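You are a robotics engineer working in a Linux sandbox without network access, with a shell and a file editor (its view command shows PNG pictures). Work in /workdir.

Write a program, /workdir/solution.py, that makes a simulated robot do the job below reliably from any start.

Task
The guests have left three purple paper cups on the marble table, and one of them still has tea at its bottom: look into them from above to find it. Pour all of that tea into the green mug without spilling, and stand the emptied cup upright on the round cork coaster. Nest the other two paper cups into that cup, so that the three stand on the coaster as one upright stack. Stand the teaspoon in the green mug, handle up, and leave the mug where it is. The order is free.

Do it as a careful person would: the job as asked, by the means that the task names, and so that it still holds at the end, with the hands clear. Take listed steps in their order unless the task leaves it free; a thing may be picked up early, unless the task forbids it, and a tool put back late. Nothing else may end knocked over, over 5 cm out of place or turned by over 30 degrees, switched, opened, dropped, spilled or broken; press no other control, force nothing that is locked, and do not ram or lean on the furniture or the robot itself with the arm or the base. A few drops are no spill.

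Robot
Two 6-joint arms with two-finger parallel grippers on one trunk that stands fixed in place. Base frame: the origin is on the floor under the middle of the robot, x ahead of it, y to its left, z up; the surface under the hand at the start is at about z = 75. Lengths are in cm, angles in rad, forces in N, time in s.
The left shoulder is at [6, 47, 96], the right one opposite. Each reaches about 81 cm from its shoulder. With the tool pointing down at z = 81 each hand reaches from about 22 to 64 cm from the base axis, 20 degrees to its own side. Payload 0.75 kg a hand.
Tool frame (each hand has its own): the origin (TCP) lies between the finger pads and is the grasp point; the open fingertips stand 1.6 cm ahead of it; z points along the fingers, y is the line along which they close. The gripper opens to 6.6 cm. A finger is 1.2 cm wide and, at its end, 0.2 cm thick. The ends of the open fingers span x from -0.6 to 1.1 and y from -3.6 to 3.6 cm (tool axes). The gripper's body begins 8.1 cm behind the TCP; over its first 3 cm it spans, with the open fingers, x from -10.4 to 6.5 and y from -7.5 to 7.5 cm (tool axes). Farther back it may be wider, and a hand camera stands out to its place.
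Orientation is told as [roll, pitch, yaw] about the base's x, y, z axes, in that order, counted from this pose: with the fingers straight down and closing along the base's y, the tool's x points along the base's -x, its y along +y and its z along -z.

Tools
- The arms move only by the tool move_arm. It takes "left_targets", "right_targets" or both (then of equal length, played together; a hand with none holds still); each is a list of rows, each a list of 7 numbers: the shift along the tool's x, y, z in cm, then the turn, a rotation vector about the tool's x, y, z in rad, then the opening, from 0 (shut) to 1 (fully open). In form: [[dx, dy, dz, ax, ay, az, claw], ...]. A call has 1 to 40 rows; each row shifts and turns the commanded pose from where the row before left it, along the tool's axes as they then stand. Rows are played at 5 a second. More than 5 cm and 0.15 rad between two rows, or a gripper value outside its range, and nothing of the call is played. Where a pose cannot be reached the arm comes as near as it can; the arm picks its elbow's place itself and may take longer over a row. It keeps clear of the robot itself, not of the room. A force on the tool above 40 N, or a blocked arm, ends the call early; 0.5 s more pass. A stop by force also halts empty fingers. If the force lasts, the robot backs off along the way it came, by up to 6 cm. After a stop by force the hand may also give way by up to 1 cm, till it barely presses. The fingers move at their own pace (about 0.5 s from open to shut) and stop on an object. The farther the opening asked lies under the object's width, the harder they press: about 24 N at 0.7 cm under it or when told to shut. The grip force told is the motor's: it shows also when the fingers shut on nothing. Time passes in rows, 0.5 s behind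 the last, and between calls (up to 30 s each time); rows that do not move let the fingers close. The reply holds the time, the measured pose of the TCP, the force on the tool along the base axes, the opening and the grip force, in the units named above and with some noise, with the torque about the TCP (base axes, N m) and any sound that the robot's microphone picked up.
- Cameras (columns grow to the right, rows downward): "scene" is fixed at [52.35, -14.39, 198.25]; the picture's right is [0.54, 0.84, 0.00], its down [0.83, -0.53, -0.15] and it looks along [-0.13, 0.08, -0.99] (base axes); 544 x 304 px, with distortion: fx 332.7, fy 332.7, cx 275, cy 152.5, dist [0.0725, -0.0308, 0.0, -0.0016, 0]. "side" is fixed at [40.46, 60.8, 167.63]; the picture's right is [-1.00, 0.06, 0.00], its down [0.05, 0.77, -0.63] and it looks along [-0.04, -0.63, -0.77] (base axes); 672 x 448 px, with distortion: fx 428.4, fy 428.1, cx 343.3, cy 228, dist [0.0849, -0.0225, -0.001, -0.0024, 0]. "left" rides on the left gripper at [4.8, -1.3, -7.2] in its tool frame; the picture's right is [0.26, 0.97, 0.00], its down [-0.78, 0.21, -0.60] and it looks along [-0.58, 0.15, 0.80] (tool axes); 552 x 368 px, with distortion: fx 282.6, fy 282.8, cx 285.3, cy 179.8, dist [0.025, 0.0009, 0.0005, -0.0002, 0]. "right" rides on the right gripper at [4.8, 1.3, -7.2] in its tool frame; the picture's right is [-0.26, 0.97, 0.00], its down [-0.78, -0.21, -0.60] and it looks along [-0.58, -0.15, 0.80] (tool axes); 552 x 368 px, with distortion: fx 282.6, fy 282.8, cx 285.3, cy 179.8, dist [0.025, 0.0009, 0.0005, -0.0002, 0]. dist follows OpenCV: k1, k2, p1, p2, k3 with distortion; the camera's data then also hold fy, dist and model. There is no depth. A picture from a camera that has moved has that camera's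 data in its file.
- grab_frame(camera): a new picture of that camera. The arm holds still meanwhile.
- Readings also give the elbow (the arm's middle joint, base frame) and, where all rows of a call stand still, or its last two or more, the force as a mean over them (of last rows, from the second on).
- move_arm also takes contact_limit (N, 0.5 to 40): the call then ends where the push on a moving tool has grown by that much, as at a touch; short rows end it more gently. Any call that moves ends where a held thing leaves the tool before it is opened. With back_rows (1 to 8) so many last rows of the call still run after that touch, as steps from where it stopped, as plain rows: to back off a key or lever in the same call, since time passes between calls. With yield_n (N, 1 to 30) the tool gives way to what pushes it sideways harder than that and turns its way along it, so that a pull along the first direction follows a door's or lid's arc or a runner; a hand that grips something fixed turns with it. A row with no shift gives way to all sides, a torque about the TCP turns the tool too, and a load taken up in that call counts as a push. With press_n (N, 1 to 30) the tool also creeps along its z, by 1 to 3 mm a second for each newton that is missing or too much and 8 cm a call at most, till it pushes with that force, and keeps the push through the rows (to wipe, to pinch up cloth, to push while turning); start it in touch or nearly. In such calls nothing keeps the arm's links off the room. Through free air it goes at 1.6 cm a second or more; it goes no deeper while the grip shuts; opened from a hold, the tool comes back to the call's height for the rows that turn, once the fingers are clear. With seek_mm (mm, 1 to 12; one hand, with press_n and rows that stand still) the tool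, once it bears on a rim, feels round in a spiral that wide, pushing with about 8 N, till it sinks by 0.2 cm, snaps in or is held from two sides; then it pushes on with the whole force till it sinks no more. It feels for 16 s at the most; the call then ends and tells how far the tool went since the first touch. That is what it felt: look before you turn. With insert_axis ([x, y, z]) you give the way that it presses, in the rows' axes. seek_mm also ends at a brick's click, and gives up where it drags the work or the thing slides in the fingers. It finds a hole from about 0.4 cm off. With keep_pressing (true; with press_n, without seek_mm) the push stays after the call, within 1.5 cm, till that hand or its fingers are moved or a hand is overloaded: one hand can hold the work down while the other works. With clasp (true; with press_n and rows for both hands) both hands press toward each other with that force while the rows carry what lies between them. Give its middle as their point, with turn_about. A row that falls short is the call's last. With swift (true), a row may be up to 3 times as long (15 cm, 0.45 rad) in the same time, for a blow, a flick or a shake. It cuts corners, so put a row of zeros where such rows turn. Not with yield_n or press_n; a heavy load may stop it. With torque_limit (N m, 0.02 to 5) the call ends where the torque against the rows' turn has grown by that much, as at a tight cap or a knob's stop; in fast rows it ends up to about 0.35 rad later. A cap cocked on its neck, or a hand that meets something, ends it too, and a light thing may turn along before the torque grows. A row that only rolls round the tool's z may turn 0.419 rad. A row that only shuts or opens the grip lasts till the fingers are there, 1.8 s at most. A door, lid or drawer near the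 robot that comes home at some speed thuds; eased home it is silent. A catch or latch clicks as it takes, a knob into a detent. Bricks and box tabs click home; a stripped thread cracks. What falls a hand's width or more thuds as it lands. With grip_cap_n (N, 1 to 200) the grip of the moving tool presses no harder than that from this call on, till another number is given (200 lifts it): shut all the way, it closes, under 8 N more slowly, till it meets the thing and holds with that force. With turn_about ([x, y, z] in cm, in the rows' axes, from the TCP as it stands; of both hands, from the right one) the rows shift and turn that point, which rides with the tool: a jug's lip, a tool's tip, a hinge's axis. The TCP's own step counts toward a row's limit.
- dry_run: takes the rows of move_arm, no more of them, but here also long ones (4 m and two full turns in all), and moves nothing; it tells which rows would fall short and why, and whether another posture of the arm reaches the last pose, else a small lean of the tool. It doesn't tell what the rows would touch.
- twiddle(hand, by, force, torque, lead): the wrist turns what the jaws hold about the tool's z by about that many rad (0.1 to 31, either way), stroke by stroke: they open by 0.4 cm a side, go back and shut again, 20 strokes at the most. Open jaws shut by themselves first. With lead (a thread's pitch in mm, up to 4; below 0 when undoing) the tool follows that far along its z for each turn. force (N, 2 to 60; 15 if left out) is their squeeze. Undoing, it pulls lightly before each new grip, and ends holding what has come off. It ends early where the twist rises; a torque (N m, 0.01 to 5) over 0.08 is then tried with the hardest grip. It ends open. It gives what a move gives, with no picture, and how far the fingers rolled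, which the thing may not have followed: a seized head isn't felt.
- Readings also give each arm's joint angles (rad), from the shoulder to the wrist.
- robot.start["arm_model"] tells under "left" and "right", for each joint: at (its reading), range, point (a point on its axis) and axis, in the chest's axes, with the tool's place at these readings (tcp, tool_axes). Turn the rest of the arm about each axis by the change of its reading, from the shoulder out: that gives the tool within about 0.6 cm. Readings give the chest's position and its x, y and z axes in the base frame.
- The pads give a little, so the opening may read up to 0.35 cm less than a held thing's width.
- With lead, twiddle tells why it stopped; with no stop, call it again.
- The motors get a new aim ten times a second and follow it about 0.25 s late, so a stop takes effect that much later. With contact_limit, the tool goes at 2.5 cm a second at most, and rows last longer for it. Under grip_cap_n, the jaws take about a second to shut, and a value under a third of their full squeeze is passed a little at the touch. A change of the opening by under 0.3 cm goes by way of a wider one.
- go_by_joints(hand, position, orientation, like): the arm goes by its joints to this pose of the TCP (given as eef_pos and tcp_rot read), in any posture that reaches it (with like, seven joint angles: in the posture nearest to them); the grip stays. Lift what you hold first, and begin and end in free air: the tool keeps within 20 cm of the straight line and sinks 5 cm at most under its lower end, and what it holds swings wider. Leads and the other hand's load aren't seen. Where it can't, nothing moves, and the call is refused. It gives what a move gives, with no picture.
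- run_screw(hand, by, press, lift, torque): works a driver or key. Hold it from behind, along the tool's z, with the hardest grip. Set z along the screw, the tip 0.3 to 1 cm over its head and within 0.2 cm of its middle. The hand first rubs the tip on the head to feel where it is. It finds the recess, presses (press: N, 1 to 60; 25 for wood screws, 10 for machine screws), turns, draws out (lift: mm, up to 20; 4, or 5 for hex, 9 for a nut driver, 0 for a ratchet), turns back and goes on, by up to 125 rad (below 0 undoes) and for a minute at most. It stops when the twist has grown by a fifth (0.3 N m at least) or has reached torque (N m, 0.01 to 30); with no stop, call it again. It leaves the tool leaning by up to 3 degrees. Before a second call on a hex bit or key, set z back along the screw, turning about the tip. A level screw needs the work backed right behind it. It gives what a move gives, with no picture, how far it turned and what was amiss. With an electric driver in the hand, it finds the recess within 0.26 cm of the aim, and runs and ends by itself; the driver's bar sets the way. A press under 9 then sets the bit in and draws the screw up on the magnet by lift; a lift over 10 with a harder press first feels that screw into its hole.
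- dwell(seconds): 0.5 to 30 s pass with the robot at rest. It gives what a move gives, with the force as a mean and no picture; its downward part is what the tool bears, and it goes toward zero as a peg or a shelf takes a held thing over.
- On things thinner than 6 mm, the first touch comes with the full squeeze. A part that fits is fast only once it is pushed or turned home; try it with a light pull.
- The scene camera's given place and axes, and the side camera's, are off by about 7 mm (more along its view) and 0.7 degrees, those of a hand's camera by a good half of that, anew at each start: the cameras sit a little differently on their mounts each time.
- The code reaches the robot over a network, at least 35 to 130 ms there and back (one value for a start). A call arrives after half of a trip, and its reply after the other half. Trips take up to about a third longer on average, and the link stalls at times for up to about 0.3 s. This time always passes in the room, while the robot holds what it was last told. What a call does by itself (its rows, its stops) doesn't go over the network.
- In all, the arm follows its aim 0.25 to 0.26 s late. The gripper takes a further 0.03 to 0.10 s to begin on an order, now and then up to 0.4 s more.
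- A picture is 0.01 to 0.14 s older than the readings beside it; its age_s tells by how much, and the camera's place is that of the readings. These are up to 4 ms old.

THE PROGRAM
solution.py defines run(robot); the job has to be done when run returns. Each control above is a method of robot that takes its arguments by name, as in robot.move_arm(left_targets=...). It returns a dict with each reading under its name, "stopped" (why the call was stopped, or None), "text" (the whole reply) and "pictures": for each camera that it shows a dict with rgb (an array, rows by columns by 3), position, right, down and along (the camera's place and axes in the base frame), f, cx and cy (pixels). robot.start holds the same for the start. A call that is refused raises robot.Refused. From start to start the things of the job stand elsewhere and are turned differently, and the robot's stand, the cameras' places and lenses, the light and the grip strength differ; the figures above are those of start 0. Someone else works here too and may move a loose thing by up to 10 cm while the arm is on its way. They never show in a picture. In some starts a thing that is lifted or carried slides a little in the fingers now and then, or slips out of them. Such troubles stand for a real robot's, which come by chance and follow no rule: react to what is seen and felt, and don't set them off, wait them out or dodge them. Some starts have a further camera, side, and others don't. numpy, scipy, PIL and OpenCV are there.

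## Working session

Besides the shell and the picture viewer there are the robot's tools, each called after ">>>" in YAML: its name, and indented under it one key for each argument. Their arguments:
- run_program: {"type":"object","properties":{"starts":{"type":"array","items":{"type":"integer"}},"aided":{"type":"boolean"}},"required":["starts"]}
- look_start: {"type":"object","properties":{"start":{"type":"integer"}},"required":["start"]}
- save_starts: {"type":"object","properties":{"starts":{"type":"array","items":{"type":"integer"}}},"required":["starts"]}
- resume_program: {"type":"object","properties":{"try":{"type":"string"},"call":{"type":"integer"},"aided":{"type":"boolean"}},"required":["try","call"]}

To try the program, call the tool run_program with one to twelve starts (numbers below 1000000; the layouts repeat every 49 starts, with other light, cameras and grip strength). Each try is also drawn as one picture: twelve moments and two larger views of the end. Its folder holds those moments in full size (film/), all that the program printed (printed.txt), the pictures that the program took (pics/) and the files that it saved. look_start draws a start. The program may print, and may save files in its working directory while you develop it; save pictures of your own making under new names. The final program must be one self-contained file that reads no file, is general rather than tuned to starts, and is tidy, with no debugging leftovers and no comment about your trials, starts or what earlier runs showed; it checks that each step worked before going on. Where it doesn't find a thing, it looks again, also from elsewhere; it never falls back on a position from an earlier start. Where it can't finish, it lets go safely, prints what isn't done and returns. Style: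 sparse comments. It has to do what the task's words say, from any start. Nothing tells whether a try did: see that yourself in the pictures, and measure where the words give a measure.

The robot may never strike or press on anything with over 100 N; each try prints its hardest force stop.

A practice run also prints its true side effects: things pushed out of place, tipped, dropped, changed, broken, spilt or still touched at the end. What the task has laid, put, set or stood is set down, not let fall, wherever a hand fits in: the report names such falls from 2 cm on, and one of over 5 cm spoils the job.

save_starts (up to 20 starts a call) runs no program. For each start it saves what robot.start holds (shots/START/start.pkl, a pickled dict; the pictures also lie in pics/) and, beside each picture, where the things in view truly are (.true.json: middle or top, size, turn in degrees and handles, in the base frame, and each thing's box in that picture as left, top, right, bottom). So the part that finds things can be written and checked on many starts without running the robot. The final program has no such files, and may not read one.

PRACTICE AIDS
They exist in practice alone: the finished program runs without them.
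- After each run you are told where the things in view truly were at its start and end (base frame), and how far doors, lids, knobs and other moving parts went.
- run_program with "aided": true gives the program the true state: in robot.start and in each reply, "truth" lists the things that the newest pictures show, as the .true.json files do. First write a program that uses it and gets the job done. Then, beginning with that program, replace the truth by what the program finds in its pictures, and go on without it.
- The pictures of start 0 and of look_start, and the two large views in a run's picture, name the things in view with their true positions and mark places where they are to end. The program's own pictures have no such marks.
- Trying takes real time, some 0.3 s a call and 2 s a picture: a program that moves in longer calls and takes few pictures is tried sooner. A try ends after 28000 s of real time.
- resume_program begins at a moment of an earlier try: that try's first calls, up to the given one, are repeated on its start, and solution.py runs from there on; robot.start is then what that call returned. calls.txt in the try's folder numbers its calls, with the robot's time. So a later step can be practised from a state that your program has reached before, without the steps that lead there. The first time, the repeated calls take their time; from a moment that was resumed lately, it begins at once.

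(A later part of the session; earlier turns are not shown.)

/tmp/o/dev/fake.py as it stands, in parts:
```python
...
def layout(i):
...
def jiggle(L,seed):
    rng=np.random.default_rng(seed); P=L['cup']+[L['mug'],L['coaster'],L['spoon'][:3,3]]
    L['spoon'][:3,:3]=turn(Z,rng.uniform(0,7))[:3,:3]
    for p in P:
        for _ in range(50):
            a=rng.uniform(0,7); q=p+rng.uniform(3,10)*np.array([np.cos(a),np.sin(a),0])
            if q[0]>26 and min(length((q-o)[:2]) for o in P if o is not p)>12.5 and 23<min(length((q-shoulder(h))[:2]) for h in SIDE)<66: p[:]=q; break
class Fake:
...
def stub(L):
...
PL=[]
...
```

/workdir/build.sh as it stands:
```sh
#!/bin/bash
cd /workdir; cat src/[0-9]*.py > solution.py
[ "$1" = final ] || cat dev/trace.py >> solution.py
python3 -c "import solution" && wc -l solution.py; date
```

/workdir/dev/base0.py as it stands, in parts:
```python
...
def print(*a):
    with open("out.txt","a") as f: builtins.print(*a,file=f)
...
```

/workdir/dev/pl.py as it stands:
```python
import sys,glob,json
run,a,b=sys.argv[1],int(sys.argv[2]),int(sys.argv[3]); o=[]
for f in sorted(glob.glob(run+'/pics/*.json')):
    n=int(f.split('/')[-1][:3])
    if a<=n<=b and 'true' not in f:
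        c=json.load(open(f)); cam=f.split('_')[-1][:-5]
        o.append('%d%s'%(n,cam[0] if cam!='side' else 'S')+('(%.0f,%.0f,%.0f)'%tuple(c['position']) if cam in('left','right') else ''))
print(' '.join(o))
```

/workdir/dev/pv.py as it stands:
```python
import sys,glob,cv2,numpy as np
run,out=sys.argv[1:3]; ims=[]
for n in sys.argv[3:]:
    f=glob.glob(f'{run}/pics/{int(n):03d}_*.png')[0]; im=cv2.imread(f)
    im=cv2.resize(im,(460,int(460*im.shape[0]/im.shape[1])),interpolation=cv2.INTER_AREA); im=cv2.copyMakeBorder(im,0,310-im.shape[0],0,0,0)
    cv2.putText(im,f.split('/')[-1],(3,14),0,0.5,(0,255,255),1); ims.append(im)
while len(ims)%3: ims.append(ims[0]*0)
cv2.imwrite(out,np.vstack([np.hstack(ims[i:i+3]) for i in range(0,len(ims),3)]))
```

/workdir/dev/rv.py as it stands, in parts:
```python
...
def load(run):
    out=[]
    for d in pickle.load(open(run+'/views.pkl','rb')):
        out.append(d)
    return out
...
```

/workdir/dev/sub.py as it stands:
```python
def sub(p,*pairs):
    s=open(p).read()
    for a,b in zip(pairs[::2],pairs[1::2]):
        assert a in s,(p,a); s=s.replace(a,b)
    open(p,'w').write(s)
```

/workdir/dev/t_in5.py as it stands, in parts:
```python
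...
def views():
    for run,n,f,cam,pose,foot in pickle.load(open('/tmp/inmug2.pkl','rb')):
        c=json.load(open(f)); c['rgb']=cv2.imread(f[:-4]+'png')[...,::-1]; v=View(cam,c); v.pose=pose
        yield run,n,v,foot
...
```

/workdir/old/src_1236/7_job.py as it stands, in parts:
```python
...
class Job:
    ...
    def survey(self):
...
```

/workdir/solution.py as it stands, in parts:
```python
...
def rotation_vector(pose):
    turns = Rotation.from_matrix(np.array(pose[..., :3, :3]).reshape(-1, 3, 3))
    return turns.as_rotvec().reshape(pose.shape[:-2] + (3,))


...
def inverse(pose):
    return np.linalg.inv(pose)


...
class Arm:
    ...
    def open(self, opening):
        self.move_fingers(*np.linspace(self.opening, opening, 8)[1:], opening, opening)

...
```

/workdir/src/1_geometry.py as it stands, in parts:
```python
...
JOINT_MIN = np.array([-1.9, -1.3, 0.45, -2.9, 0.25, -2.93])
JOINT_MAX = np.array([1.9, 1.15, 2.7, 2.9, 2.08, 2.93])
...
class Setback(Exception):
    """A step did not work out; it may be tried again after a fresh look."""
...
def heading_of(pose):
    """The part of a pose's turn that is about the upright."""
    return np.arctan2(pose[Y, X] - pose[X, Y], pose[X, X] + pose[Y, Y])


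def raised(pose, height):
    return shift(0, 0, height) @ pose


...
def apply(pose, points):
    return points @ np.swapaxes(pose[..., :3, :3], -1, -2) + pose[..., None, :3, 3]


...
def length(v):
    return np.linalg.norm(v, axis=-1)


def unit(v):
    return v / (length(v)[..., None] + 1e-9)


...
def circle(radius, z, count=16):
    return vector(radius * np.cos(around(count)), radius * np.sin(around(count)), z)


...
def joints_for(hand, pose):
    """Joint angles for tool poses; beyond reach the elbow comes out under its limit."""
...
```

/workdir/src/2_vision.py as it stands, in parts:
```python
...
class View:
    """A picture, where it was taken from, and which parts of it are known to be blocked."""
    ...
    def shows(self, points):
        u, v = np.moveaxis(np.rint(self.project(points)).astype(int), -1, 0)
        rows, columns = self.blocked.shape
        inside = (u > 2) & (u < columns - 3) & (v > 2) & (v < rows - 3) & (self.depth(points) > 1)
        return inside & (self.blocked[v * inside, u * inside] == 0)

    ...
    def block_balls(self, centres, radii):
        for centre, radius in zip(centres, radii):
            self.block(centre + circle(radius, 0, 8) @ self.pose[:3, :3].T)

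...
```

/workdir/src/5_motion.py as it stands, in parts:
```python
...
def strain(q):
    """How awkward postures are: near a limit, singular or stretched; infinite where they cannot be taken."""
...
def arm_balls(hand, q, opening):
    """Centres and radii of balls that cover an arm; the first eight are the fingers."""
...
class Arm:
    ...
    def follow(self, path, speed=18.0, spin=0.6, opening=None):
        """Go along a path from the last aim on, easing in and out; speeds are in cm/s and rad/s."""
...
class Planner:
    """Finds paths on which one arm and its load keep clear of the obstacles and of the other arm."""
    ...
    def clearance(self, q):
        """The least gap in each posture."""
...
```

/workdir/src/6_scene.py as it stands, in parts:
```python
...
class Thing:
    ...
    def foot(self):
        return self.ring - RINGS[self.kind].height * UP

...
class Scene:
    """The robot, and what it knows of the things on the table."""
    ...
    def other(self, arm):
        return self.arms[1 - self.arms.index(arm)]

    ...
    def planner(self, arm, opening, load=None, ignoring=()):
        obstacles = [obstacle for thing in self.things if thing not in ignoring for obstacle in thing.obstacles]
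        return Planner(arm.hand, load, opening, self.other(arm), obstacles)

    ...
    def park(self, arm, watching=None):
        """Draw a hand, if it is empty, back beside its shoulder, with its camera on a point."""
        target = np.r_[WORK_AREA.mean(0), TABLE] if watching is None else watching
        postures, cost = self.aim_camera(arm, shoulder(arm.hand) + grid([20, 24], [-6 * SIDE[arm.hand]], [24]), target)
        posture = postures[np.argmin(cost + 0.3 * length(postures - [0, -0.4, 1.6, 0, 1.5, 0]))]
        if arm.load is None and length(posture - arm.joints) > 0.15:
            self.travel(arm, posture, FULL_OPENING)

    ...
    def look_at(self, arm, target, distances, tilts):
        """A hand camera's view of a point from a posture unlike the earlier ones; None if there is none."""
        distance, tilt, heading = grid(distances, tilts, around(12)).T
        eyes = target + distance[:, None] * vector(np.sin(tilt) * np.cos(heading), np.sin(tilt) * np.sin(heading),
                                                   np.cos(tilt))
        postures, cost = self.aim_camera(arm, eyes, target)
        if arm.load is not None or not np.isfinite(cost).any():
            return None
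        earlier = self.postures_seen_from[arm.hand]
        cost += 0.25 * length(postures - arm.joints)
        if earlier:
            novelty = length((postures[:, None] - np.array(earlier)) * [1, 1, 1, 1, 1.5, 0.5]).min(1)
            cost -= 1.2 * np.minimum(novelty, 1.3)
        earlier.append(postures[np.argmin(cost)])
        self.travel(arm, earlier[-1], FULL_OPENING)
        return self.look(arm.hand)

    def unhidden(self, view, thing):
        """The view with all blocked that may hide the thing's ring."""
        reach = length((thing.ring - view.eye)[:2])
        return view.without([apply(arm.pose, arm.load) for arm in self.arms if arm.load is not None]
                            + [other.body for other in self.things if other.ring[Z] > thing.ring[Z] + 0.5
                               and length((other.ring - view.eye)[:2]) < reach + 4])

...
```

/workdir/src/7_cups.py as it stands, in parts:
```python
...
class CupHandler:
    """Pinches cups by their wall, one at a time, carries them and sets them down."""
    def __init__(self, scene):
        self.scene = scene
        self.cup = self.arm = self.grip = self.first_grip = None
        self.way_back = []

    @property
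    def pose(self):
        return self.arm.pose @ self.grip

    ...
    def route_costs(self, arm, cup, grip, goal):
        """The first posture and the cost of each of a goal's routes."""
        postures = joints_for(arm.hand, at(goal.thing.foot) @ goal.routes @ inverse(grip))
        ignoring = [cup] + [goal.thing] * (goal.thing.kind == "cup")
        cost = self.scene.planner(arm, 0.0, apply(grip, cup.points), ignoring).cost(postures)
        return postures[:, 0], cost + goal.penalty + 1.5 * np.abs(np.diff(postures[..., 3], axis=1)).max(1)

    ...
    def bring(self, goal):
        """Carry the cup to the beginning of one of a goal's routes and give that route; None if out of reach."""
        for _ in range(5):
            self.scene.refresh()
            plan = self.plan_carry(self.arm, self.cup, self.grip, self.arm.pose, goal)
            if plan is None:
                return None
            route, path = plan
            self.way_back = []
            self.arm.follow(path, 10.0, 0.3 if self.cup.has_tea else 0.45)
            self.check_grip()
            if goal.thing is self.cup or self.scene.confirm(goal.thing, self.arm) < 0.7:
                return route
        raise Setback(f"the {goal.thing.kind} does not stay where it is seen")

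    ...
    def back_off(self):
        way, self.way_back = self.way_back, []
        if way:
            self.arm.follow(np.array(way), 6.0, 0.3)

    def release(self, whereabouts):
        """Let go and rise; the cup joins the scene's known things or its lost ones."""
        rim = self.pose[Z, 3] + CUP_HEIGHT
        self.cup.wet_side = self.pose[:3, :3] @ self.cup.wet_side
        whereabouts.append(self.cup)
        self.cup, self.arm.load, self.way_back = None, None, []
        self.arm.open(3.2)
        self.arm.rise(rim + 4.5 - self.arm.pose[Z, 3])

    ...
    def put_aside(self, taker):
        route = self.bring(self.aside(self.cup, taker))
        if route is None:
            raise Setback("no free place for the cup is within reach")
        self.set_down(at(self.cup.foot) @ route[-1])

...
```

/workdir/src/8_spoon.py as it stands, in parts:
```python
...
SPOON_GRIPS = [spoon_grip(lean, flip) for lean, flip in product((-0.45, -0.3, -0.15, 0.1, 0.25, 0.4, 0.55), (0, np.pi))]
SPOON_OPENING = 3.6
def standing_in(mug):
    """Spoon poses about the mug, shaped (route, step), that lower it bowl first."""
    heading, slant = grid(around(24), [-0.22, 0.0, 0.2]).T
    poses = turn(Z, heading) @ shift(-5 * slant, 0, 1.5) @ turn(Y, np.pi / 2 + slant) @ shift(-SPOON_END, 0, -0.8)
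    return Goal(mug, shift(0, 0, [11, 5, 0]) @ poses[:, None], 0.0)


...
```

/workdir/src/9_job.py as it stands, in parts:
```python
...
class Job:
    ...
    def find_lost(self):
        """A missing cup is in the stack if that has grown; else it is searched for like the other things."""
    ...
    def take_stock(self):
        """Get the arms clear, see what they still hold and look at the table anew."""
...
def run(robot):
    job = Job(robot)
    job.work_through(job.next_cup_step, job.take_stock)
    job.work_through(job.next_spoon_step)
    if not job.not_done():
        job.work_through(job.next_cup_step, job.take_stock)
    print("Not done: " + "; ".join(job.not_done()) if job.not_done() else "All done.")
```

```bash
cd /workdir && ./build.sh final > /dev/null; for s in 46 17; do echo == $s; sed -n '/> pour/,/> stand_on/p' runs/073_start$s/out.txt | grep -E "plan|in hand|MOVED|SETBACK|put_aside" | cut -c1-135; done; python3 - <<'EOF'
import pickle,numpy as np
from solution import *
for s in (46,5103,130,3065,2021,1,8,17,86):
    L=pickle.load(open(f'runs/073_start{s}/log.pkl','rb')); last=None; o=[]
    for i,(n,kw,r) in enumerate(L):
        for t in r.get('truth',[]):
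            if t['name']=='mug' and (t['centre'],t['yaw'])!=last: last=(t['centre'],t['yaw']); o.append((i,last))
    V=pickle.load(open(f'runs/073_start{s}/views.pkl','rb'))
    G=[v['grip'] for v in V if 'pour' in v['why'] and 'check_grip' in v['why']]
    print(s,o if len(o)>1 else '', 'total turn in pour',np.degrees(rotation_vector(inverse(G[1])@G[-1])).round(1))
EOF
```

```text
== 46
 35    75     plan ('left', 'lean -0.00')
 44    90     in hand: pinch [-4.27 -0.25 14.03] turned [0.1 -0.2 1.0] tilt 0.2 true 0 err [-0.19 -0.02 0.03] open 0.14 23.2
 47    98     in hand: pinch [-4.55 -0.25 15.84] turned [-9.8 1.5 1.4] tilt 47.5 true 47 err [-0.24 0.16 0.12] open 0.35 23.0
 50    98    > put_aside left
 54   104      in hand: pinch [-4.56 -0.25 16.14] turned [1.3 1.2 -1.1] tilt 1.9 true 2 err [-0.16 -0.06 -0.02] open 0.35 22.9
 57   108      in hand: pinch [-4.62 -0.25 16.00] turned [0.3 1.7 -0.6] tilt 1.6 true 1 err [-0.13 -0.02 0.05] open 0.37 22.8
 62   120    SETBACK pour the cup slides out of the fingers
 64   122     plan ('left', 'lean -0.00')
 77   142     in hand: pinch [-4.23 -0.25 13.97] turned [0.0 -0.5 0.3] tilt 0.5 true 0 err [-0.20 -0.05 0.01] open 0.12 23.0
 80   148     in hand: pinch [-4.34 -0.25 14.51] turned [2.2 0.8 -0.1] tilt 51.3 true 51 err [-0.24 0.04 -0.04] open 0.09 23.4
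 85   150    in hand: pinch [-4.32 -0.25 14.48] turned [1.1 0.4 -0.2] tilt 50.8 true 51 err [-0.29 0.01 -0.07] open 0.09 22.4
 87   153    in hand: pinch [-4.34 -0.25 14.49] turned [0.5 0.2 -0.0] tilt 57.9 true 58 err [-0.25 0.03 -0.08] open 0.09 23.1
 93   159    in hand: pinch [-4.30 -0.25 14.50] turned [0.4 0.0 0.0] tilt 66.3 true 67 err [-0.15 0.01 -0.14] open 0.09 23.1
 95   163    in hand: pinch [-4.31 -0.25 14.50] turned [-0.0 0.1 0.3] tilt 72.9 true 73 err [-0.12 0.03 -0.05] open 0.09 23.0
 97   168    in hand: pinch [-4.36 -0.25 14.51] turned [0.2 0.3 -1.3] tilt 80.3 true 81 err [-0.08 0.01 -0.12] open 0.07 23.1
 99   172    in hand: pinch [-4.32 -0.25 14.58] turned [0.4 0.1 0.4] tilt 88.5 true 89 err [-0.06 0.04 -0.10] open 0.05 23.0
101   176    in hand: pinch [-4.27 -0.25 14.50] turned [-0.5 0.5 1.0] tilt 101.3 true 102 err [-0.00 0.22 -0.10] open 0.05 22.9
== 17
 35    88     plan ('left', 'lean -0.00')
 44   102     in hand: pinch [-4.21 -0.25 13.93] turned [-0.5 -0.5 0.6] tilt 0.8 true 0 err [-0.53 0.29 0.24] open 0.16 32.5
 48   110     in hand: pinch [-4.22 -0.25 14.01] turned [-0.7 -0.5 -0.5] tilt 48.5 true 49 err [-0.59 0.35 0.05] open 0.16 33.8
 53   112    in hand: pinch [-4.22 -0.25 13.99] turned [-0.0 -0.4 0.4] tilt 48.9 true 50 err [-0.55 0.33 0.07] open 0.16 33.2
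 55   115    in hand: pinch [-4.20 -0.25 13.95] turned [-0.4 -0.1 0.1] tilt 56.9 true 58 err [-0.60 0.39 -0.04] open 0.16 32.8
 61   120    in hand: pinch [-4.20 -0.25 13.96] turned [-0.3 -0.0 0.0] tilt 65.0 true 66 err [-0.43 0.48 -0.04] open 0.16 33.6
 63   125    in hand: pinch [-4.21 -0.25 13.90] turned [-0.1 -0.0 0.3] tilt 72.2 true 73 err [-0.50 0.46 -0.03] open 0.16 33.0
 65   130    in hand: pinch [-4.19 -0.25 13.99] turned [0.1 -0.0 -0.2] tilt 79.7 true 81 err [-0.46 0.43 -0.04] open 0.12 32.7
 67   134    in hand: pinch [-4.21 -0.25 13.92] turned [-0.0 -0.1 0.3] tilt 87.4 true 89 err [-0.41 0.45 -0.05] open 0.08 32.8
 70   139    in hand: pinch [-4.21 -0.25 14.02] turned [0.2 -0.2 0.3] tilt 101.2 true 102 err [-0.25 0.50 -0.14] open 0.08 33.3
46  total turn in pour [ 0.7  0.4 -0.3]
5103  total turn in pour [ 0.5  0.2 -0.2]
130  total turn in pour [ 2.2 -0.  -0.4]
3065  total turn in pour [ 0.2 -0.  -0.1]
2021  total turn in pour [ 0.4 -0.5 -0.1]
1  total turn in pour [-0.2 -0.1  0.4]
8  total turn in pour [-0.2 -0.4 -0.2]
17 [(0, ([39.2, -5.0, 79.7], 27.0)), (62, ([39.2, -5.0, 79.7], 28.0))] total turn in pour [-0.4 -0.1  0.3]
86  total turn in pour [-0.  -0.1 -0.4]
```

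View /workdir/runs/071_start7036/film.png

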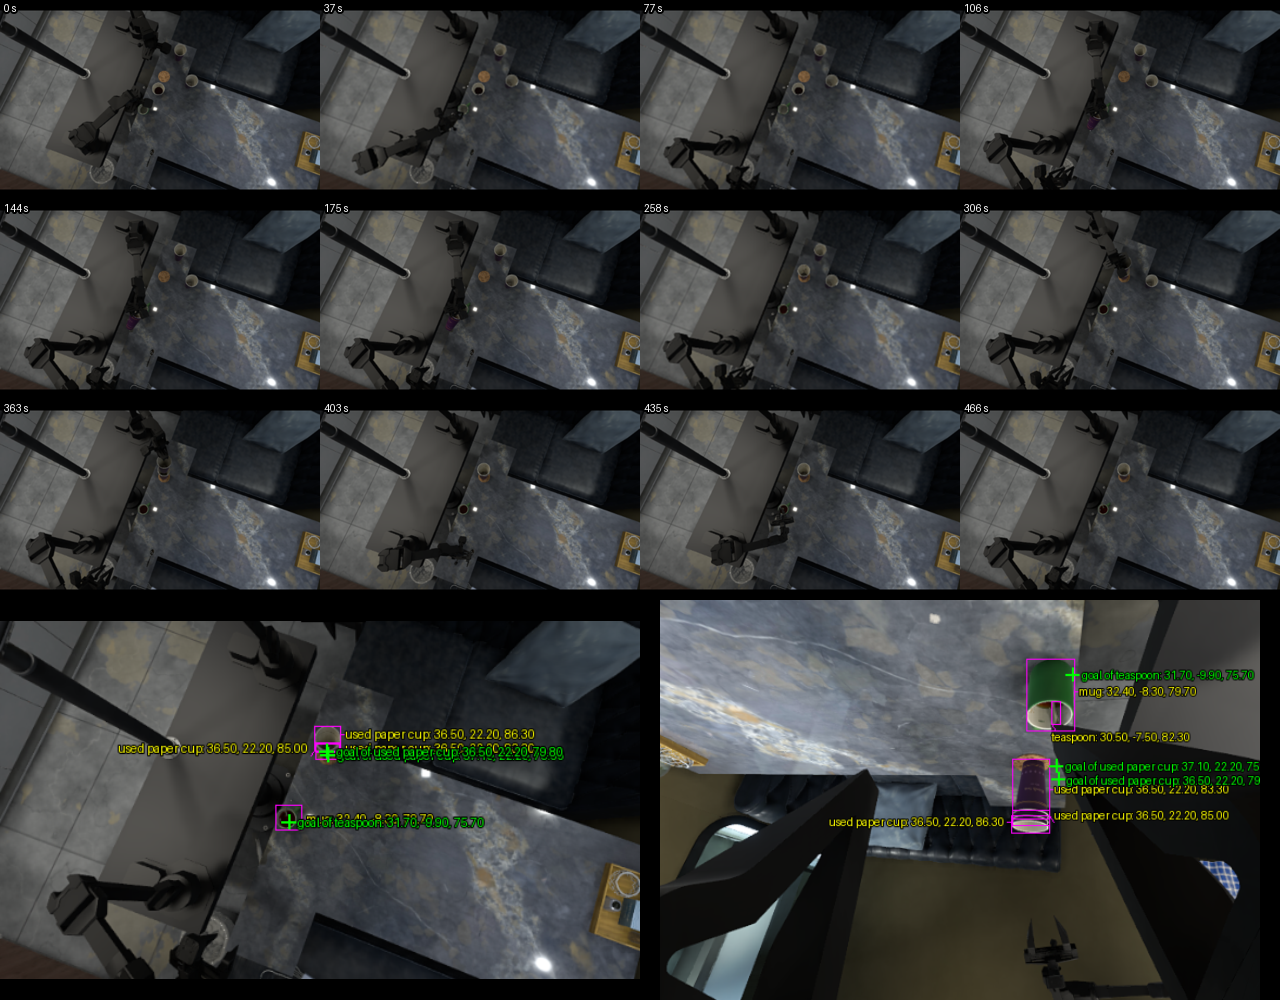

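```bash
cd /workdir && python3 dev/pl.py runs/071_start7036 44 400
```

```text
44l(35,12,108) 51l(30,6,101) 57l(30,7,96) 58s 61l(30,7,98) 62s 65l(24,-10,100) 66l(24,-10,100) 67s 68S 69r(30,-54,120) 71r(31,-59,115) 75l(24,-11,100) 78l(25,-9,98) 79l(25,-9,99) 80s 81S 82r(30,-54,120) 84r(31,-33,138) 88r(32,-41,104) 93l(24,-10,101) 95s 96S 97s 98S 100l(24,-10,101) 101l(24,-10,101) 102s 103S 106l(24,-11,100) 109l(25,-9,98) 110l(25,-9,98) 111s 112S 113r(30,-53,120) 115r(18,-30,113) 119r(31,-51,110) 123l(24,-10,102) 125s 126S 127s 128S 130l(24,-11,101) 131l(24,-11,101) 132s 133S 136l(24,-11,100) 139l(25,-9,98) 140l(25,-9,98) 141s 142S 143r(30,-53,120) 145r(23,-25,129) 149r(52,-45,110) 152l(26,-7,98) 155l(26,-6,97) 159l(26,-5,96) 162l(26,-4,95) 164l(27,-2,94) 168s 169S 170l(24,-10,101) 171r(30,-54,120) 173l(30,17,100) 174l(30,17,100) 175s 176S 179l(31,17,98) 183l(30,17,102) 186s 187S 189r(34,-11,107) 193l(32,24,109) 198l(38,35,101) 202l(38,35,97) 206l(38,35,100) 207s 208S 210l(28,21,115) 211l(28,21,115) 212s 216l(29,21,114) 217l(29,21,114) 218s 219S 230l(32,24,110) 235l(55,30,101) 238l(55,30,97) 242l(55,30,100) 243s 244S 246l(35,30,117) 247l(35,30,117) 248s 251l(35,30,115) 252l(35,30,115) 253s 261l(32,24,115) 266s 267S 269r(56,-43,98) 271r(42,-43,97) 272s 273S 277r(48,-54,84) 279r(48,-54,82) 292s 293S 296r(35,-13,104) 297s 309r(32,-15,106) 313s 314S
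```

```bash
cd /workdir && python3 dev/pv.py runs/071_start7036 v/s7036_a.png 81 82 84 88 119 149
```

```text
(no output)
```

View /workdir/v/s7036_a.png

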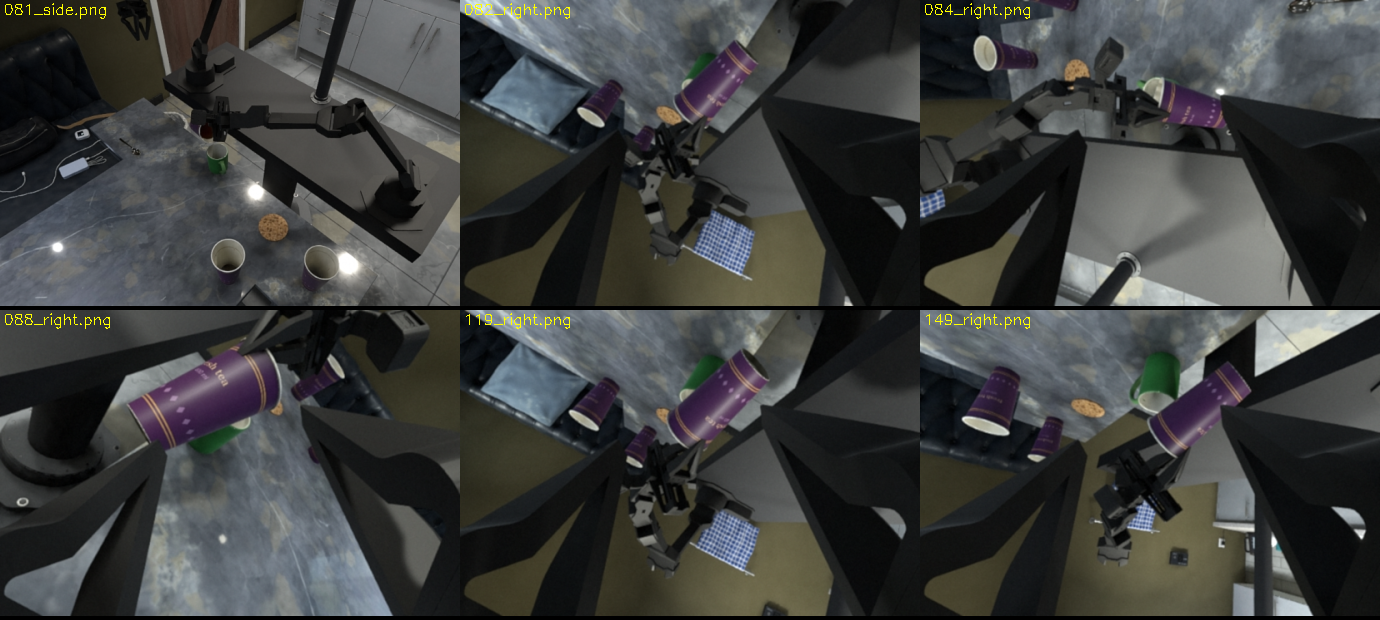

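```bash
cd /workdir && python3 - <<'EOF'
import sys; sys.path.insert(0,'dev')
from sub import sub
sub('src/6_scene.py','''        earlier = self.postures_seen_from[arm.hand]
        cost += 0.25 * length(postures - arm.joints)
''','''        earlier, other = self.postures_seen_from[arm.hand], self.other(arm)
        cost += 0.25 * length(postures - arm.joints)
        if other.load is not None:
            behind_load = (unit(eyes - target) @ unit(apply(other.pose, other.load) - target).T).max(1)
            cost += 12 * np.repeat(np.maximum(behind_load - 0.75, 0), len(postures) // len(eyes))
''')
EOF
cat > /tmp/t_help.py <<'EOF'
import sys; sys.path.insert(0,'/workdir/dev')
import fake
from fake import *
class Done(Exception): pass
_look=Scene.look
Scene.calibrate=lambda s,a:None
for i in map(int,sys.argv[1:]):
    L=layout(i); stub(L); r=Fake(i); n=[0]
    def conf(s,thing,arm):
        if sys._getframe(1).f_code.co_name!='pour': return 0.0
        h=s.other(arm); o=[]
        for k in range(2):
            try:
                if s.look_at(h,thing.ring,[28,38,48,58],[0.4,0.7,1.0]) is None: o.append(None); continue
            except Setback as e: o.append(str(e)); continue
            v=View(h.hand,r.start['pictures'][h.hand]); v.pose=h.pose@s.survey.mounts[h.hand]; v.block_balls(*arm_balls(arm.hand,arm.joints,arm.opening))
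            o.append(round(float(s.unhidden(v,thing).shows(thing.ring+circle(3.84,0,24)).mean()),2)); s.park(h,thing.ring)
        print(i,o,end='; '); raise Done
    Scene.confirm=conf
    try: run(r)
    except Done: pass
EOF
python3 /tmp/t_help.py 0 1 2 3 5 8 10 12 15 17 76 78 79 83 & python3 dev/fake.py 32 19 8 76 83 109 112 208 311 > /tmp/a.txt; wait; echo; cat /tmp/a.txt
```

```text
0 [0.29, 0.29]; 1 [1.0, 1.0]; 2 [1.0, 1.0]; 3 [1.0, 0.21]; 5 [1.0, 0.29]; 8 [1.0, 1.0]; 10 [1.0, 0.62]; 12 [1.0, 1.0]; 15 [1.0, 0.29]; 17 [1.0, 1.0]; 76 [0.83, 1.0]; 78 [1.0, 0.29]; 79 [0.79, 0.46]; 83 [1.0, 1.0]; 
32 All done. mu:r0 co:l0 cu:l0 cu:l2 sp:r-4 [ 28. -51.] -12->[ 34. -44.] 75 over -2.1 sp:r4 sim 348 calls 119 cpu 9 [31.8  1.8] [ 40. -21.]
19 All done. mu:r5 co:l0 cu:l0 cu:l0 sp:r3 [ 51. -53.] -177->[ 52. -38.] -120 over -2.8 sp:r4 sim 350 calls 119 cpu 11 [50.2  3.1] [ 43. -20.]
8 All done. mu:l0 cu:l0 cu:l4 sp:r4 sim 296 calls 92 cpu 8 [42.3 22.5] [49. -2.]
76 All done. mu:l2 cu:l0 cu:l0 sp:r1 sim 326 calls 95 cpu 10 [52.  11.4] [44. -3.]
83 All done. mu:l5 cu:l0 cu:l0 sp:r4 sim 314 calls 92 cpu 7 [27.3 18.9] [ 41. -10.]
109 All done. mu:- cu:l4 mu:r2 co:l0 cu:l0 cu:l0 sp:r1 sim 344 calls 115 cpu 9 [54.0205255   8.03789973] [ 40. -17.]
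112 All done. mu:l0 cu:l0 cu:l2 sp:r4 sim 300 calls 95 cpu 6 [49.99652115 19.66057076] [50.  4.]
208 Setback: no free place for the cup is within reach|All done. mu:l0 cu:l0 cu:l0 sp:r3 sim 320 calls 102 cpu 34 [42.57212849 18.05498023] [53.  4.]
311 All done. mu:r4 co:l0 cu:l0 cu:l0 sp:r1 sim 326 calls 104 cpu 6 [30.65205389 10.1247015 ] [53.  2.]
```

```bash
cd /workdir && python3 /tmp/o/dev/fake.py 208; (python3 dev/fake.py $(seq 0 19) $(seq 100 119) > /tmp/a.txt & python3 dev/fake.py $(seq 69 92) $(seq 269 284) > /tmp/b.txt; wait); cat /tmp/a.txt /tmp/b.txt | wc -l; cat /tmp/a.txt /tmp/b.txt | grep -v "^[0-9]* All done" | cut -c1-250
```

```text
208 All done. mu:l2 cu:l0 cu:l0 sp:r3 sim 303 calls 95 cpu 6 [42.57212849 18.05498023] [53.  4.]
80
114 Setback: no free place for the cup is within reach|Not done: pouring the tea into the mug; standing the emptied cup on the coaster; nesting the other two cups mu:r4 sp:r4 sim 246 calls 76 cpu 25 [34.28478537  9.46118514] [ 28. -12.]
```

```bash
cd /workdir && python3 /tmp/o/dev/fake.py 114; cat > /tmp/t_dbg.py <<'EOF'
import sys; sys.path.insert(0,'/workdir/dev')
from fake import *
np.set_printoptions(precision=2,suppress=True,linewidth=170)
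Scene.calibrate=lambda s,a:None
_sp=Planner.steady_path; N=[0]
def sp(s,a,b,foot):
    r=_sp(s,a,b,foot); qa,qb=joints_for(s.hand,a),joints_for(s.hand,b); N[0]+=1
    print([x.name for x in traceback.extract_stack()][-5:-2],r is not None,apply(a,foot[None])[0],apply(b,foot[None])[0],qa,qb,s.clearance(np.array([qa,qb])))
    if N[0]>9: raise KeyError
    return r
Planner.steady_path=sp
for i in map(int,sys.argv[1:]):
    L=layout(i%100); jiggle(L,i); stub(L); r=Fake(i%100); N[0]=0; print(L['cup'],L['mug'],L['coaster'])
    try: run(r)
    except KeyError: pass
EOF
python3 /tmp/t_dbg.py 114 208
```

```text
114 All done. mu:r4 co:l0 cu:l0 cu:l0 sp:r4 sim 340 calls 106 cpu 11 [34.28478537  9.46118514] [ 28. -12.]
[array([34.28,  9.46, 75.  ]), array([55.96, 15.21, 75.  ]), array([40.03, 23.97, 75.  ])] [ 28.05 -11.98  75.  ] [27.76 27.6  75.  ]
['pick', 'pg', 'plan_grasp'] False [34.28  9.46 77.8 ] [ 44.59 -11.98  83.05] [ 1.05  0.72  1.    0.32  1.15 -1.15] [ 1.11  0.35  1.61 -0.69  1.31 -2.8 ] [4.3  1.79]
['pick', 'pg', 'plan_grasp'] True [34.28  9.46 77.8 ] [ 44.03 -16.26  83.05] [ 1.05  0.72  1.    0.32  1.15 -1.15] [ 1.09  0.38  1.56 -0.64  1.46 -2.63] [4.3  1.79]
['pour', 'fetch', 'bring'] False [34.28  9.46 77.8 ] [ 44.59 -11.98  83.05] [ 1.05  0.72  1.    0.32  1.15 -1.15] [ 1.11  0.35  1.61 -0.69  1.31 -2.8 ] [4.3  1.79]
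['pour', 'fetch', 'bring'] True [34.28  9.46 77.8 ] [ 44.03 -16.26  83.05] [ 1.05  0.72  1.    0.32  1.15 -1.15] [ 1.09  0.38  1.56 -0.64  1.46 -2.63] [4.3  1.79]
['fetch', 'put_aside', 'bring'] False [ 44.03 -16.26  83.05] [28.   2.  77.8] [ 1.09  0.38  1.56 -0.64  1.46 -2.63] [ 0.97  0.64  1.14  0.39  1.52 -2.25] [1.79 2.88]
['fetch', 'put_aside', 'bring'] False [ 44.03 -16.26  83.05] [34.   0.  77.8] [ 1.09  0.38  1.56 -0.64  1.46 -2.63] [ 0.86  0.62  1.17  0.41  1.45 -2.11] [1.79 2.37]
['fetch', 'put_aside', 'bring'] False [ 44.03 -16.26  83.05] [32.   0.  77.8] [ 1.09  0.38  1.56 -0.64  1.46 -2.63] [ 0.88  0.67  1.08  0.37  1.58 -2.31] [1.79 1.73]
['fetch', 'put_aside', 'bring'] False [ 44.03 -16.26  83.55] [28.   2.  77.8] [ 1.09  0.37  1.55 -0.63  1.47 -2.64] [ 0.97  0.64  1.14  0.39  1.52 -2.25] [2.27 2.88]
['fetch', 'put_aside', 'bring'] False [ 44.03 -16.26  83.55] [34.   0.  77.8] [ 1.09  0.37  1.55 -0.63  1.47 -2.64] [ 0.86  0.62  1.17  0.41  1.45 -2.11] [2.27 2.37]
['fetch', 'put_aside', 'bring'] False [ 44.03 -16.26  83.55] [32.   0.  77.8] [ 1.09  0.37  1.55 -0.63  1.47 -2.64] [ 0.88  0.67  1.08  0.37  1.58 -2.31] [2.27 1.73]
[array([42.57, 18.05, 75.  ]), array([59.  , 22.04, 75.  ]), array([59.32, 54.42, 75.  ])] [52.95  3.95 75.  ] [54.92 39.61 75.  ]
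['pick', 'pg', 'plan_grasp'] False [42.57 18.05 77.8 ] [68.93  8.23 83.05] [ 0.56  0.31  1.63  0.1   1.15 -2.62] [ 0.8   0.82  0.9  -0.76  1.03 -2.51] [4.3  1.87]
['pick', 'pg', 'plan_grasp'] True [42.57 18.05 77.8 ] [67.27 12.22 83.05] [ 0.56  0.31  1.63  0.1   1.15 -2.62] [ 0.84  0.89  0.77 -0.8   1.28 -2.33] [4.3  1.87]
['pour', 'fetch', 'bring'] False [42.57 18.05 77.8 ] [68.93  8.23 83.05] [ 0.56  0.31  1.63  0.1   1.15 -2.62] [ 0.8   0.82  0.9  -0.76  1.03 -2.51] [4.3  1.87]
['pour', 'fetch', 'bring'] True [42.57 18.05 77.8 ] [67.27 12.22 83.05] [ 0.56  0.31  1.63  0.1   1.15 -2.62] [ 0.84  0.89  0.77 -0.8   1.28 -2.33] [4.3  1.87]
['stand_on_coaster', 'fetch', 'bring'] False [67.27 12.22 83.05] [54.92 39.61 78.4 ] [ 0.84  0.89  0.77 -0.8   1.28 -2.33] [ 0.07  0.35  1.55  0.07  1.17 -2.31] [1.87 4.9 ]
['stand_on_coaster', 'fetch', 'bring'] False [67.27 12.22 83.05] [54.92 39.61 78.4 ] [ 0.84  0.89  0.77 -0.8   1.28 -2.33] [ 0.04  0.39  1.49  0.09  1.21 -2.6 ] [1.87 4.9 ]
['stand_on_coaster', 'fetch', 'bring'] False [67.27 12.22 83.05] [54.92 39.61 78.4 ] [ 0.84  0.89  0.77 -0.8   1.28 -2.33] [ 0.1   0.33  1.59  0.05  1.13 -2.01] [1.87 4.9 ]
['fetch', 'put_aside', 'bring'] False [67.27 12.22 83.05] [48.  16.  77.8] [ 0.84  0.89  0.77 -0.8   1.28 -2.33] [ 0.56  0.45  1.41  0.08  1.21 -2.35] [1.87 1.97]
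['fetch', 'put_aside', 'bring'] False [67.27 12.22 83.05] [48.  16.  77.8] [ 0.84  0.89  0.77 -0.8   1.28 -2.33] [ 0.53  0.49  1.34  0.09  1.26 -2.63] [1.87 2.06]
['fetch', 'put_aside', 'bring'] False [67.27 12.22 83.05] [48.  16.  77.8] [ 0.84  0.89  0.77 -0.8   1.28 -2.33] [ 0.59  0.42  1.46  0.05  1.17 -2.05] [1.87 1.97]
```

```bash
cd /workdir && cat >> /tmp/t_dbg.py <<'EOF'
EOF
python3 - <<'EOF'
s=open('/tmp/t_dbg.py').read()
s=s.replace("Planner.steady_path=sp","""Planner.steady_path=sp
_fc=Planner.first_clear
def fc(s,paths,effort):
    r=_fc(s,paths,effort)
    if len(paths)>1000 and N[0] in (4,5):
        for P,E in ((paths[:900],effort[:900]),(paths[900:],effort[900:])):
            ok=np.isfinite(E); c=s.clearance(P[ok])
            print('   finite',ok.sum(),'limits',((P<JOINT_MIN)|(P>JOINT_MAX)).any(1).sum(0),'best clearances',np.sort(c.min(1))[::-1][:6], 'n>1.3',(c.min(1)>1.3).sum())
    return r
Planner.first_clear=fc""").replace("N[0]>9","N[0]>5").replace("r=_sp(s,a,b,foot); qa","N[0]+=0;r=_sp(s,a,b,foot); qa").replace("(4,5)","(3,4)")
open('/tmp/t_dbg.py','w').write(s)
EOF
python3 /tmp/t_dbg.py 114 208 | cut -c1-150
```

```text
[array([34.28,  9.46, 75.  ]), array([55.96, 15.21, 75.  ]), array([40.03, 23.97, 75.  ])] [ 28.05 -11.98  75.  ] [27.76 27.6  75.  ]
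['pick', 'pg', 'plan_grasp'] False [34.28  9.46 77.8 ] [ 44.59 -11.98  83.05] [ 1.05  0.72  1.    0.32  1.15 -1.15] [ 1.11  0.35  1.61 -0.69  1.31 -2.
['pick', 'pg', 'plan_grasp'] True [34.28  9.46 77.8 ] [ 44.03 -16.26  83.05] [ 1.05  0.72  1.    0.32  1.15 -1.15] [ 1.09  0.38  1.56 -0.64  1.46 -2.6
['pour', 'fetch', 'bring'] False [34.28  9.46 77.8 ] [ 44.59 -11.98  83.05] [ 1.05  0.72  1.    0.32  1.15 -1.15] [ 1.11  0.35  1.61 -0.69  1.31 -2.8 
   finite 303 limits [  0  27 280   0 207 424] best clearances [ 1.79  0.73  0.63  0.32  0.23 -0.26] n>1.3 1
   finite 41 limits [  3 163 659   0 548 447] best clearances [ 1.79  1.58  0.14 -0.46 -0.9  -1.72] n>1.3 2
['pour', 'fetch', 'bring'] True [34.28  9.46 77.8 ] [ 44.03 -16.26  83.05] [ 1.05  0.72  1.    0.32  1.15 -1.15] [ 1.09  0.38  1.56 -0.64  1.46 -2.63]
   finite 320 limits [  0  16 233   0 220 406] best clearances [ 0.6   0.37 -0.12 -0.49 -0.67 -1.06] n>1.3 0
   finite 167 limits [  7 203 457   0 395 395] best clearances [-0.95 -1.03 -1.04 -1.11 -1.36 -1.37] n>1.3 0
['fetch', 'put_aside', 'bring'] False [ 44.03 -16.26  83.05] [28.   2.  77.8] [ 1.09  0.38  1.56 -0.64  1.46 -2.63] [ 0.97  0.64  1.14  0.39  1.52 -2.
['fetch', 'put_aside', 'bring'] False [ 44.03 -16.26  83.05] [34.   0.  77.8] [ 1.09  0.38  1.56 -0.64  1.46 -2.63] [ 0.86  0.62  1.17  0.41  1.45 -2.
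[array([42.57, 18.05, 75.  ]), array([59.  , 22.04, 75.  ]), array([59.32, 54.42, 75.  ])] [52.95  3.95 75.  ] [54.92 39.61 75.  ]
['pick', 'pg', 'plan_grasp'] False [42.57 18.05 77.8 ] [68.93  8.23 83.05] [ 0.56  0.31  1.63  0.1   1.15 -2.62] [ 0.8   0.82  0.9  -0.76  1.03 -2.51]
['pick', 'pg', 'plan_grasp'] True [42.57 18.05 77.8 ] [67.27 12.22 83.05] [ 0.56  0.31  1.63  0.1   1.15 -2.62] [ 0.84  0.89  0.77 -0.8   1.28 -2.33] 
['pour', 'fetch', 'bring'] False [42.57 18.05 77.8 ] [68.93  8.23 83.05] [ 0.56  0.31  1.63  0.1   1.15 -2.62] [ 0.8   0.82  0.9  -0.76  1.03 -2.51] [
   finite 375 limits [  0  83 330   0  82 315] best clearances [1.87 1.87 1.45 1.26 1.   0.83] n>1.3 3
   finite 297 limits [  0 226 559   0 169 350] best clearances [ 0.08  0.07  0.05  0.01 -0.04 -0.06] n>1.3 0
['pour', 'fetch', 'bring'] True [42.57 18.05 77.8 ] [67.27 12.22 83.05] [ 0.56  0.31  1.63  0.1   1.15 -2.62] [ 0.84  0.89  0.77 -0.8   1.28 -2.33] [4
   finite 390 limits [  0  71 295   0  74 324] best clearances [1.87 0.87 0.54 0.48 0.45 0.06] n>1.3 1
   finite 300 limits [  1 371 572   0 255 291] best clearances [-0.14 -0.18 -0.44 -0.51 -0.52 -0.74] n>1.3 0
['stand_on_coaster', 'fetch', 'bring'] False [67.27 12.22 83.05] [54.92 39.61 78.4 ] [ 0.84  0.89  0.77 -0.8   1.28 -2.33] [ 0.07  0.35  1.55  0.07  1
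['stand_on_coaster', 'fetch', 'bring'] False [67.27 12.22 83.05] [54.92 39.61 78.4 ] [ 0.84  0.89  0.77 -0.8   1.28 -2.33] [ 0.04  0.39  1.49  0.09  1
```

```bash
cd /workdir && python3 - <<'EOF'
import sys; sys.path.insert(0,'dev')
from sub import sub
sub('src/7_cups.py','''self.first_grip = None
        self.way_back = []
''','''self.first_grip = None
        self.way_back, self.last_carry = [], []
''',
'''            route, path = plan
            self.way_back = []
            self.arm.follow(path, 10.0''','''            route, self.last_carry = plan
            self.way_back = []
            self.arm.follow(self.last_carry, 10.0''',
'''            self.arm.follow(np.array(way), 6.0, 0.3)

''','''            self.arm.follow(np.array(way), 6.0, 0.3)

    def undo_carry(self):
        """Take the cup back to where its last carry began, if that way is still clear."""
        way, self.last_carry = self.last_carry[::-1], []
        if len(way) and self.scene.planner(self.arm, 0.0, self.arm.load).clearance(way).min() > 0.5:
            self.arm.follow(way, 10.0, 0.3)

''',
'self.cup, self.arm.load, self.way_back = None, None, []','self.cup, self.arm.load, self.way_back, self.last_carry = None, None, [], []',
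'''        if route is None:
            raise Setback("no free place''','''        if route is None:
            self.undo_carry()
            raise Setback("no free place''')
EOF
(python3 dev/fake.py 114 208 $(seq 300 319) $(seq 400 419) > /tmp/a.txt & python3 dev/fake.py $(seq 369 392) $(seq 469 486) > /tmp/b.txt; wait); cat /tmp/a.txt /tmp/b.txt | wc -l; cat /tmp/a.txt /tmp/b.txt | grep -v "^[0-9]* All done" | cut -c1-300
```

```text
84
114 Setback: no free place for the cup is within reach|All done. mu:r4 co:l0 cu:l0 cu:l0 sp:r4 sim 357 calls 110 cpu 14 [34.28478537  9.46118514] [ 28. -12.]
208 Setback: no free place for the cup is within reach|All done. mu:l0 cu:l0 cu:l0 sp:r3 sim 320 calls 100 cpu 16 [42.57212849 18.05498023] [53.  4.]
389 Setback: the teaspoon is out of reach|Not done: standing the teaspoon in the mug mu:r0 co:l0 cu:l0 cu:l0 sim 439 calls 150 cpu 32 [32.82059587 -1.64676476] [ 36. -30.]
```

```bash
cd /workdir && cat > /tmp/t_slide.py <<'EOF'
import sys; sys.path.insert(0,'/workdir/dev')
from fake import *
Scene.calibrate=lambda s,a:None
for i in map(int,sys.argv[1:]):
    L=layout(i%100); PL.clear(); i<100 or jiggle(L,i); stub(L); r=Fake(i%100); n=[0]; OUT.clear()
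    def risk(s):
        if sys._getframe(1).f_code.co_name=='pour' and n[0]<2: n[0]+=1; return True
        return False
    CupHandler.tea_at_risk=property(risk)
    run(r); print(i,'|'.join(o for o in OUT if 'slides' not in o),' '.join(PL))
EOF
python3 - <<'EOF'
import sys; sys.path.insert(0,'/workdir/dev')
from fake import *
L=layout(89); print(L['spoon'][:2,3]); jiggle(L,389); print(L['spoon'][:2,3],np.degrees(heading_of(L['spoon'])),L['mug'])
EOF
(python3 /tmp/t_slide.py $(seq 0 19) > /tmp/a.txt & python3 /tmp/t_slide.py $(seq 69 92) > /tmp/b.txt; wait); cat /tmp/a.txt /tmp/b.txt | wc -l; cat /tmp/a.txt /tmp/b.txt | grep -vE "^[0-9]* All done" | cut -c1-300;  cat /tmp/a.txt /tmp/b.txt | grep -c "mu:-"
```

```text
[ 36.5 -47.7]
[ 41.23743251 -42.77541869] 3.8871027878291233 [ 36.49004212 -30.02122661  75.        ]
44
1
```

```bash
cd /workdir && cat > /tmp/t_sp.py <<'EOF'
import sys; sys.path.insert(0,'/workdir/dev')
from fake import *
np.set_printoptions(precision=1,suppress=True,linewidth=170)
L=layout(89); jiggle(L,389); stub(L); r=Fake(89); j=Job(r); sc=j.scene; j.take_stock(); sc.find_lost(); j.spoon.found=L['spoon']
arm=sc.arms[1]
for hs in (False,None):
  sc.mug.has_spoon=hs
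  for g in SPOON_GRIPS:
    q=joints_for('right',raised((L['spoon']@inverse(g))[None],[6,0.5]))
    print(hs,'%.2f'%g[Z,X],strain(q),sc.planner(arm,SPOON_OPENING).clearance(q),'%.1f'%j.spoon.route_costs(arm,g,standing_in(sc.mug))[1].min(),end=' | ')
  print()
print(L['coaster'],L['cup'])
EOF
python3 /tmp/t_sp.py
```

```text
False -0.43 [inf inf] [1.7 0.2] inf | False -0.43 [0. 0.] [1.7 0.2] inf | False -0.30 [inf inf] [ 1.7 -0.2] inf | False -0.30 [0. 0.] [ 1.7 -0.2] inf | False -0.15 [inf inf] [ 1.6 -0.5] inf | False -0.15 [0. 0.] [ 1.6 -0.5] inf | False 0.10 [inf inf] [ 1.5 -0.8] inf | False 0.10 [0.  0.3] [ 1.5 -0.8] 1.5 | False 0.25 [inf inf] [ 1.4 -0.8] inf | False 0.25 [0.4 inf] [ 1.4 -0.8] 1.3 | False 0.39 [inf inf] [ 1.3 -0.7] inf | False 0.39 [inf inf] [ 1.3 -0.7] 1.1 | False 0.52 [inf inf] [ 1.2 -0.5] 1.3 | False 0.52 [inf inf] [ 1.2 -0.5] 1.0 | 
None -0.43 [inf inf] [1.7 0.2] inf | None -0.43 [0. 0.] [1.7 0.2] inf | None -0.30 [inf inf] [ 1.7 -0.2] inf | None -0.30 [0. 0.] [ 1.7 -0.3] inf | None -0.15 [inf inf] [ 1.6 -0.5] inf | None -0.15 [0. 0.] [ 1.6 -0.6] inf | None 0.10 [inf inf] [ 1.4 -0.8] inf | None 0.10 [0.  0.3] [ 1.4 -0.8] inf | None 0.25 [inf inf] [ 1.4 -0.8] inf | None 0.25 [0.4 inf] [ 1.4 -0.8] inf | None 0.39 [inf inf] [ 1.3 -0.7] inf | None 0.39 [inf inf] [ 1.3 -0.7] inf | None 0.52 [inf inf] [ 1.2 -0.5] inf | None 0.52 [inf inf] [ 1.2 -0.5] inf | 
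[38.4 20.5 75. ] [array([32.8, -1.6, 75. ]), array([55.2, 14.4, 75. ]), array([47.5, 41.2, 75. ])]
```

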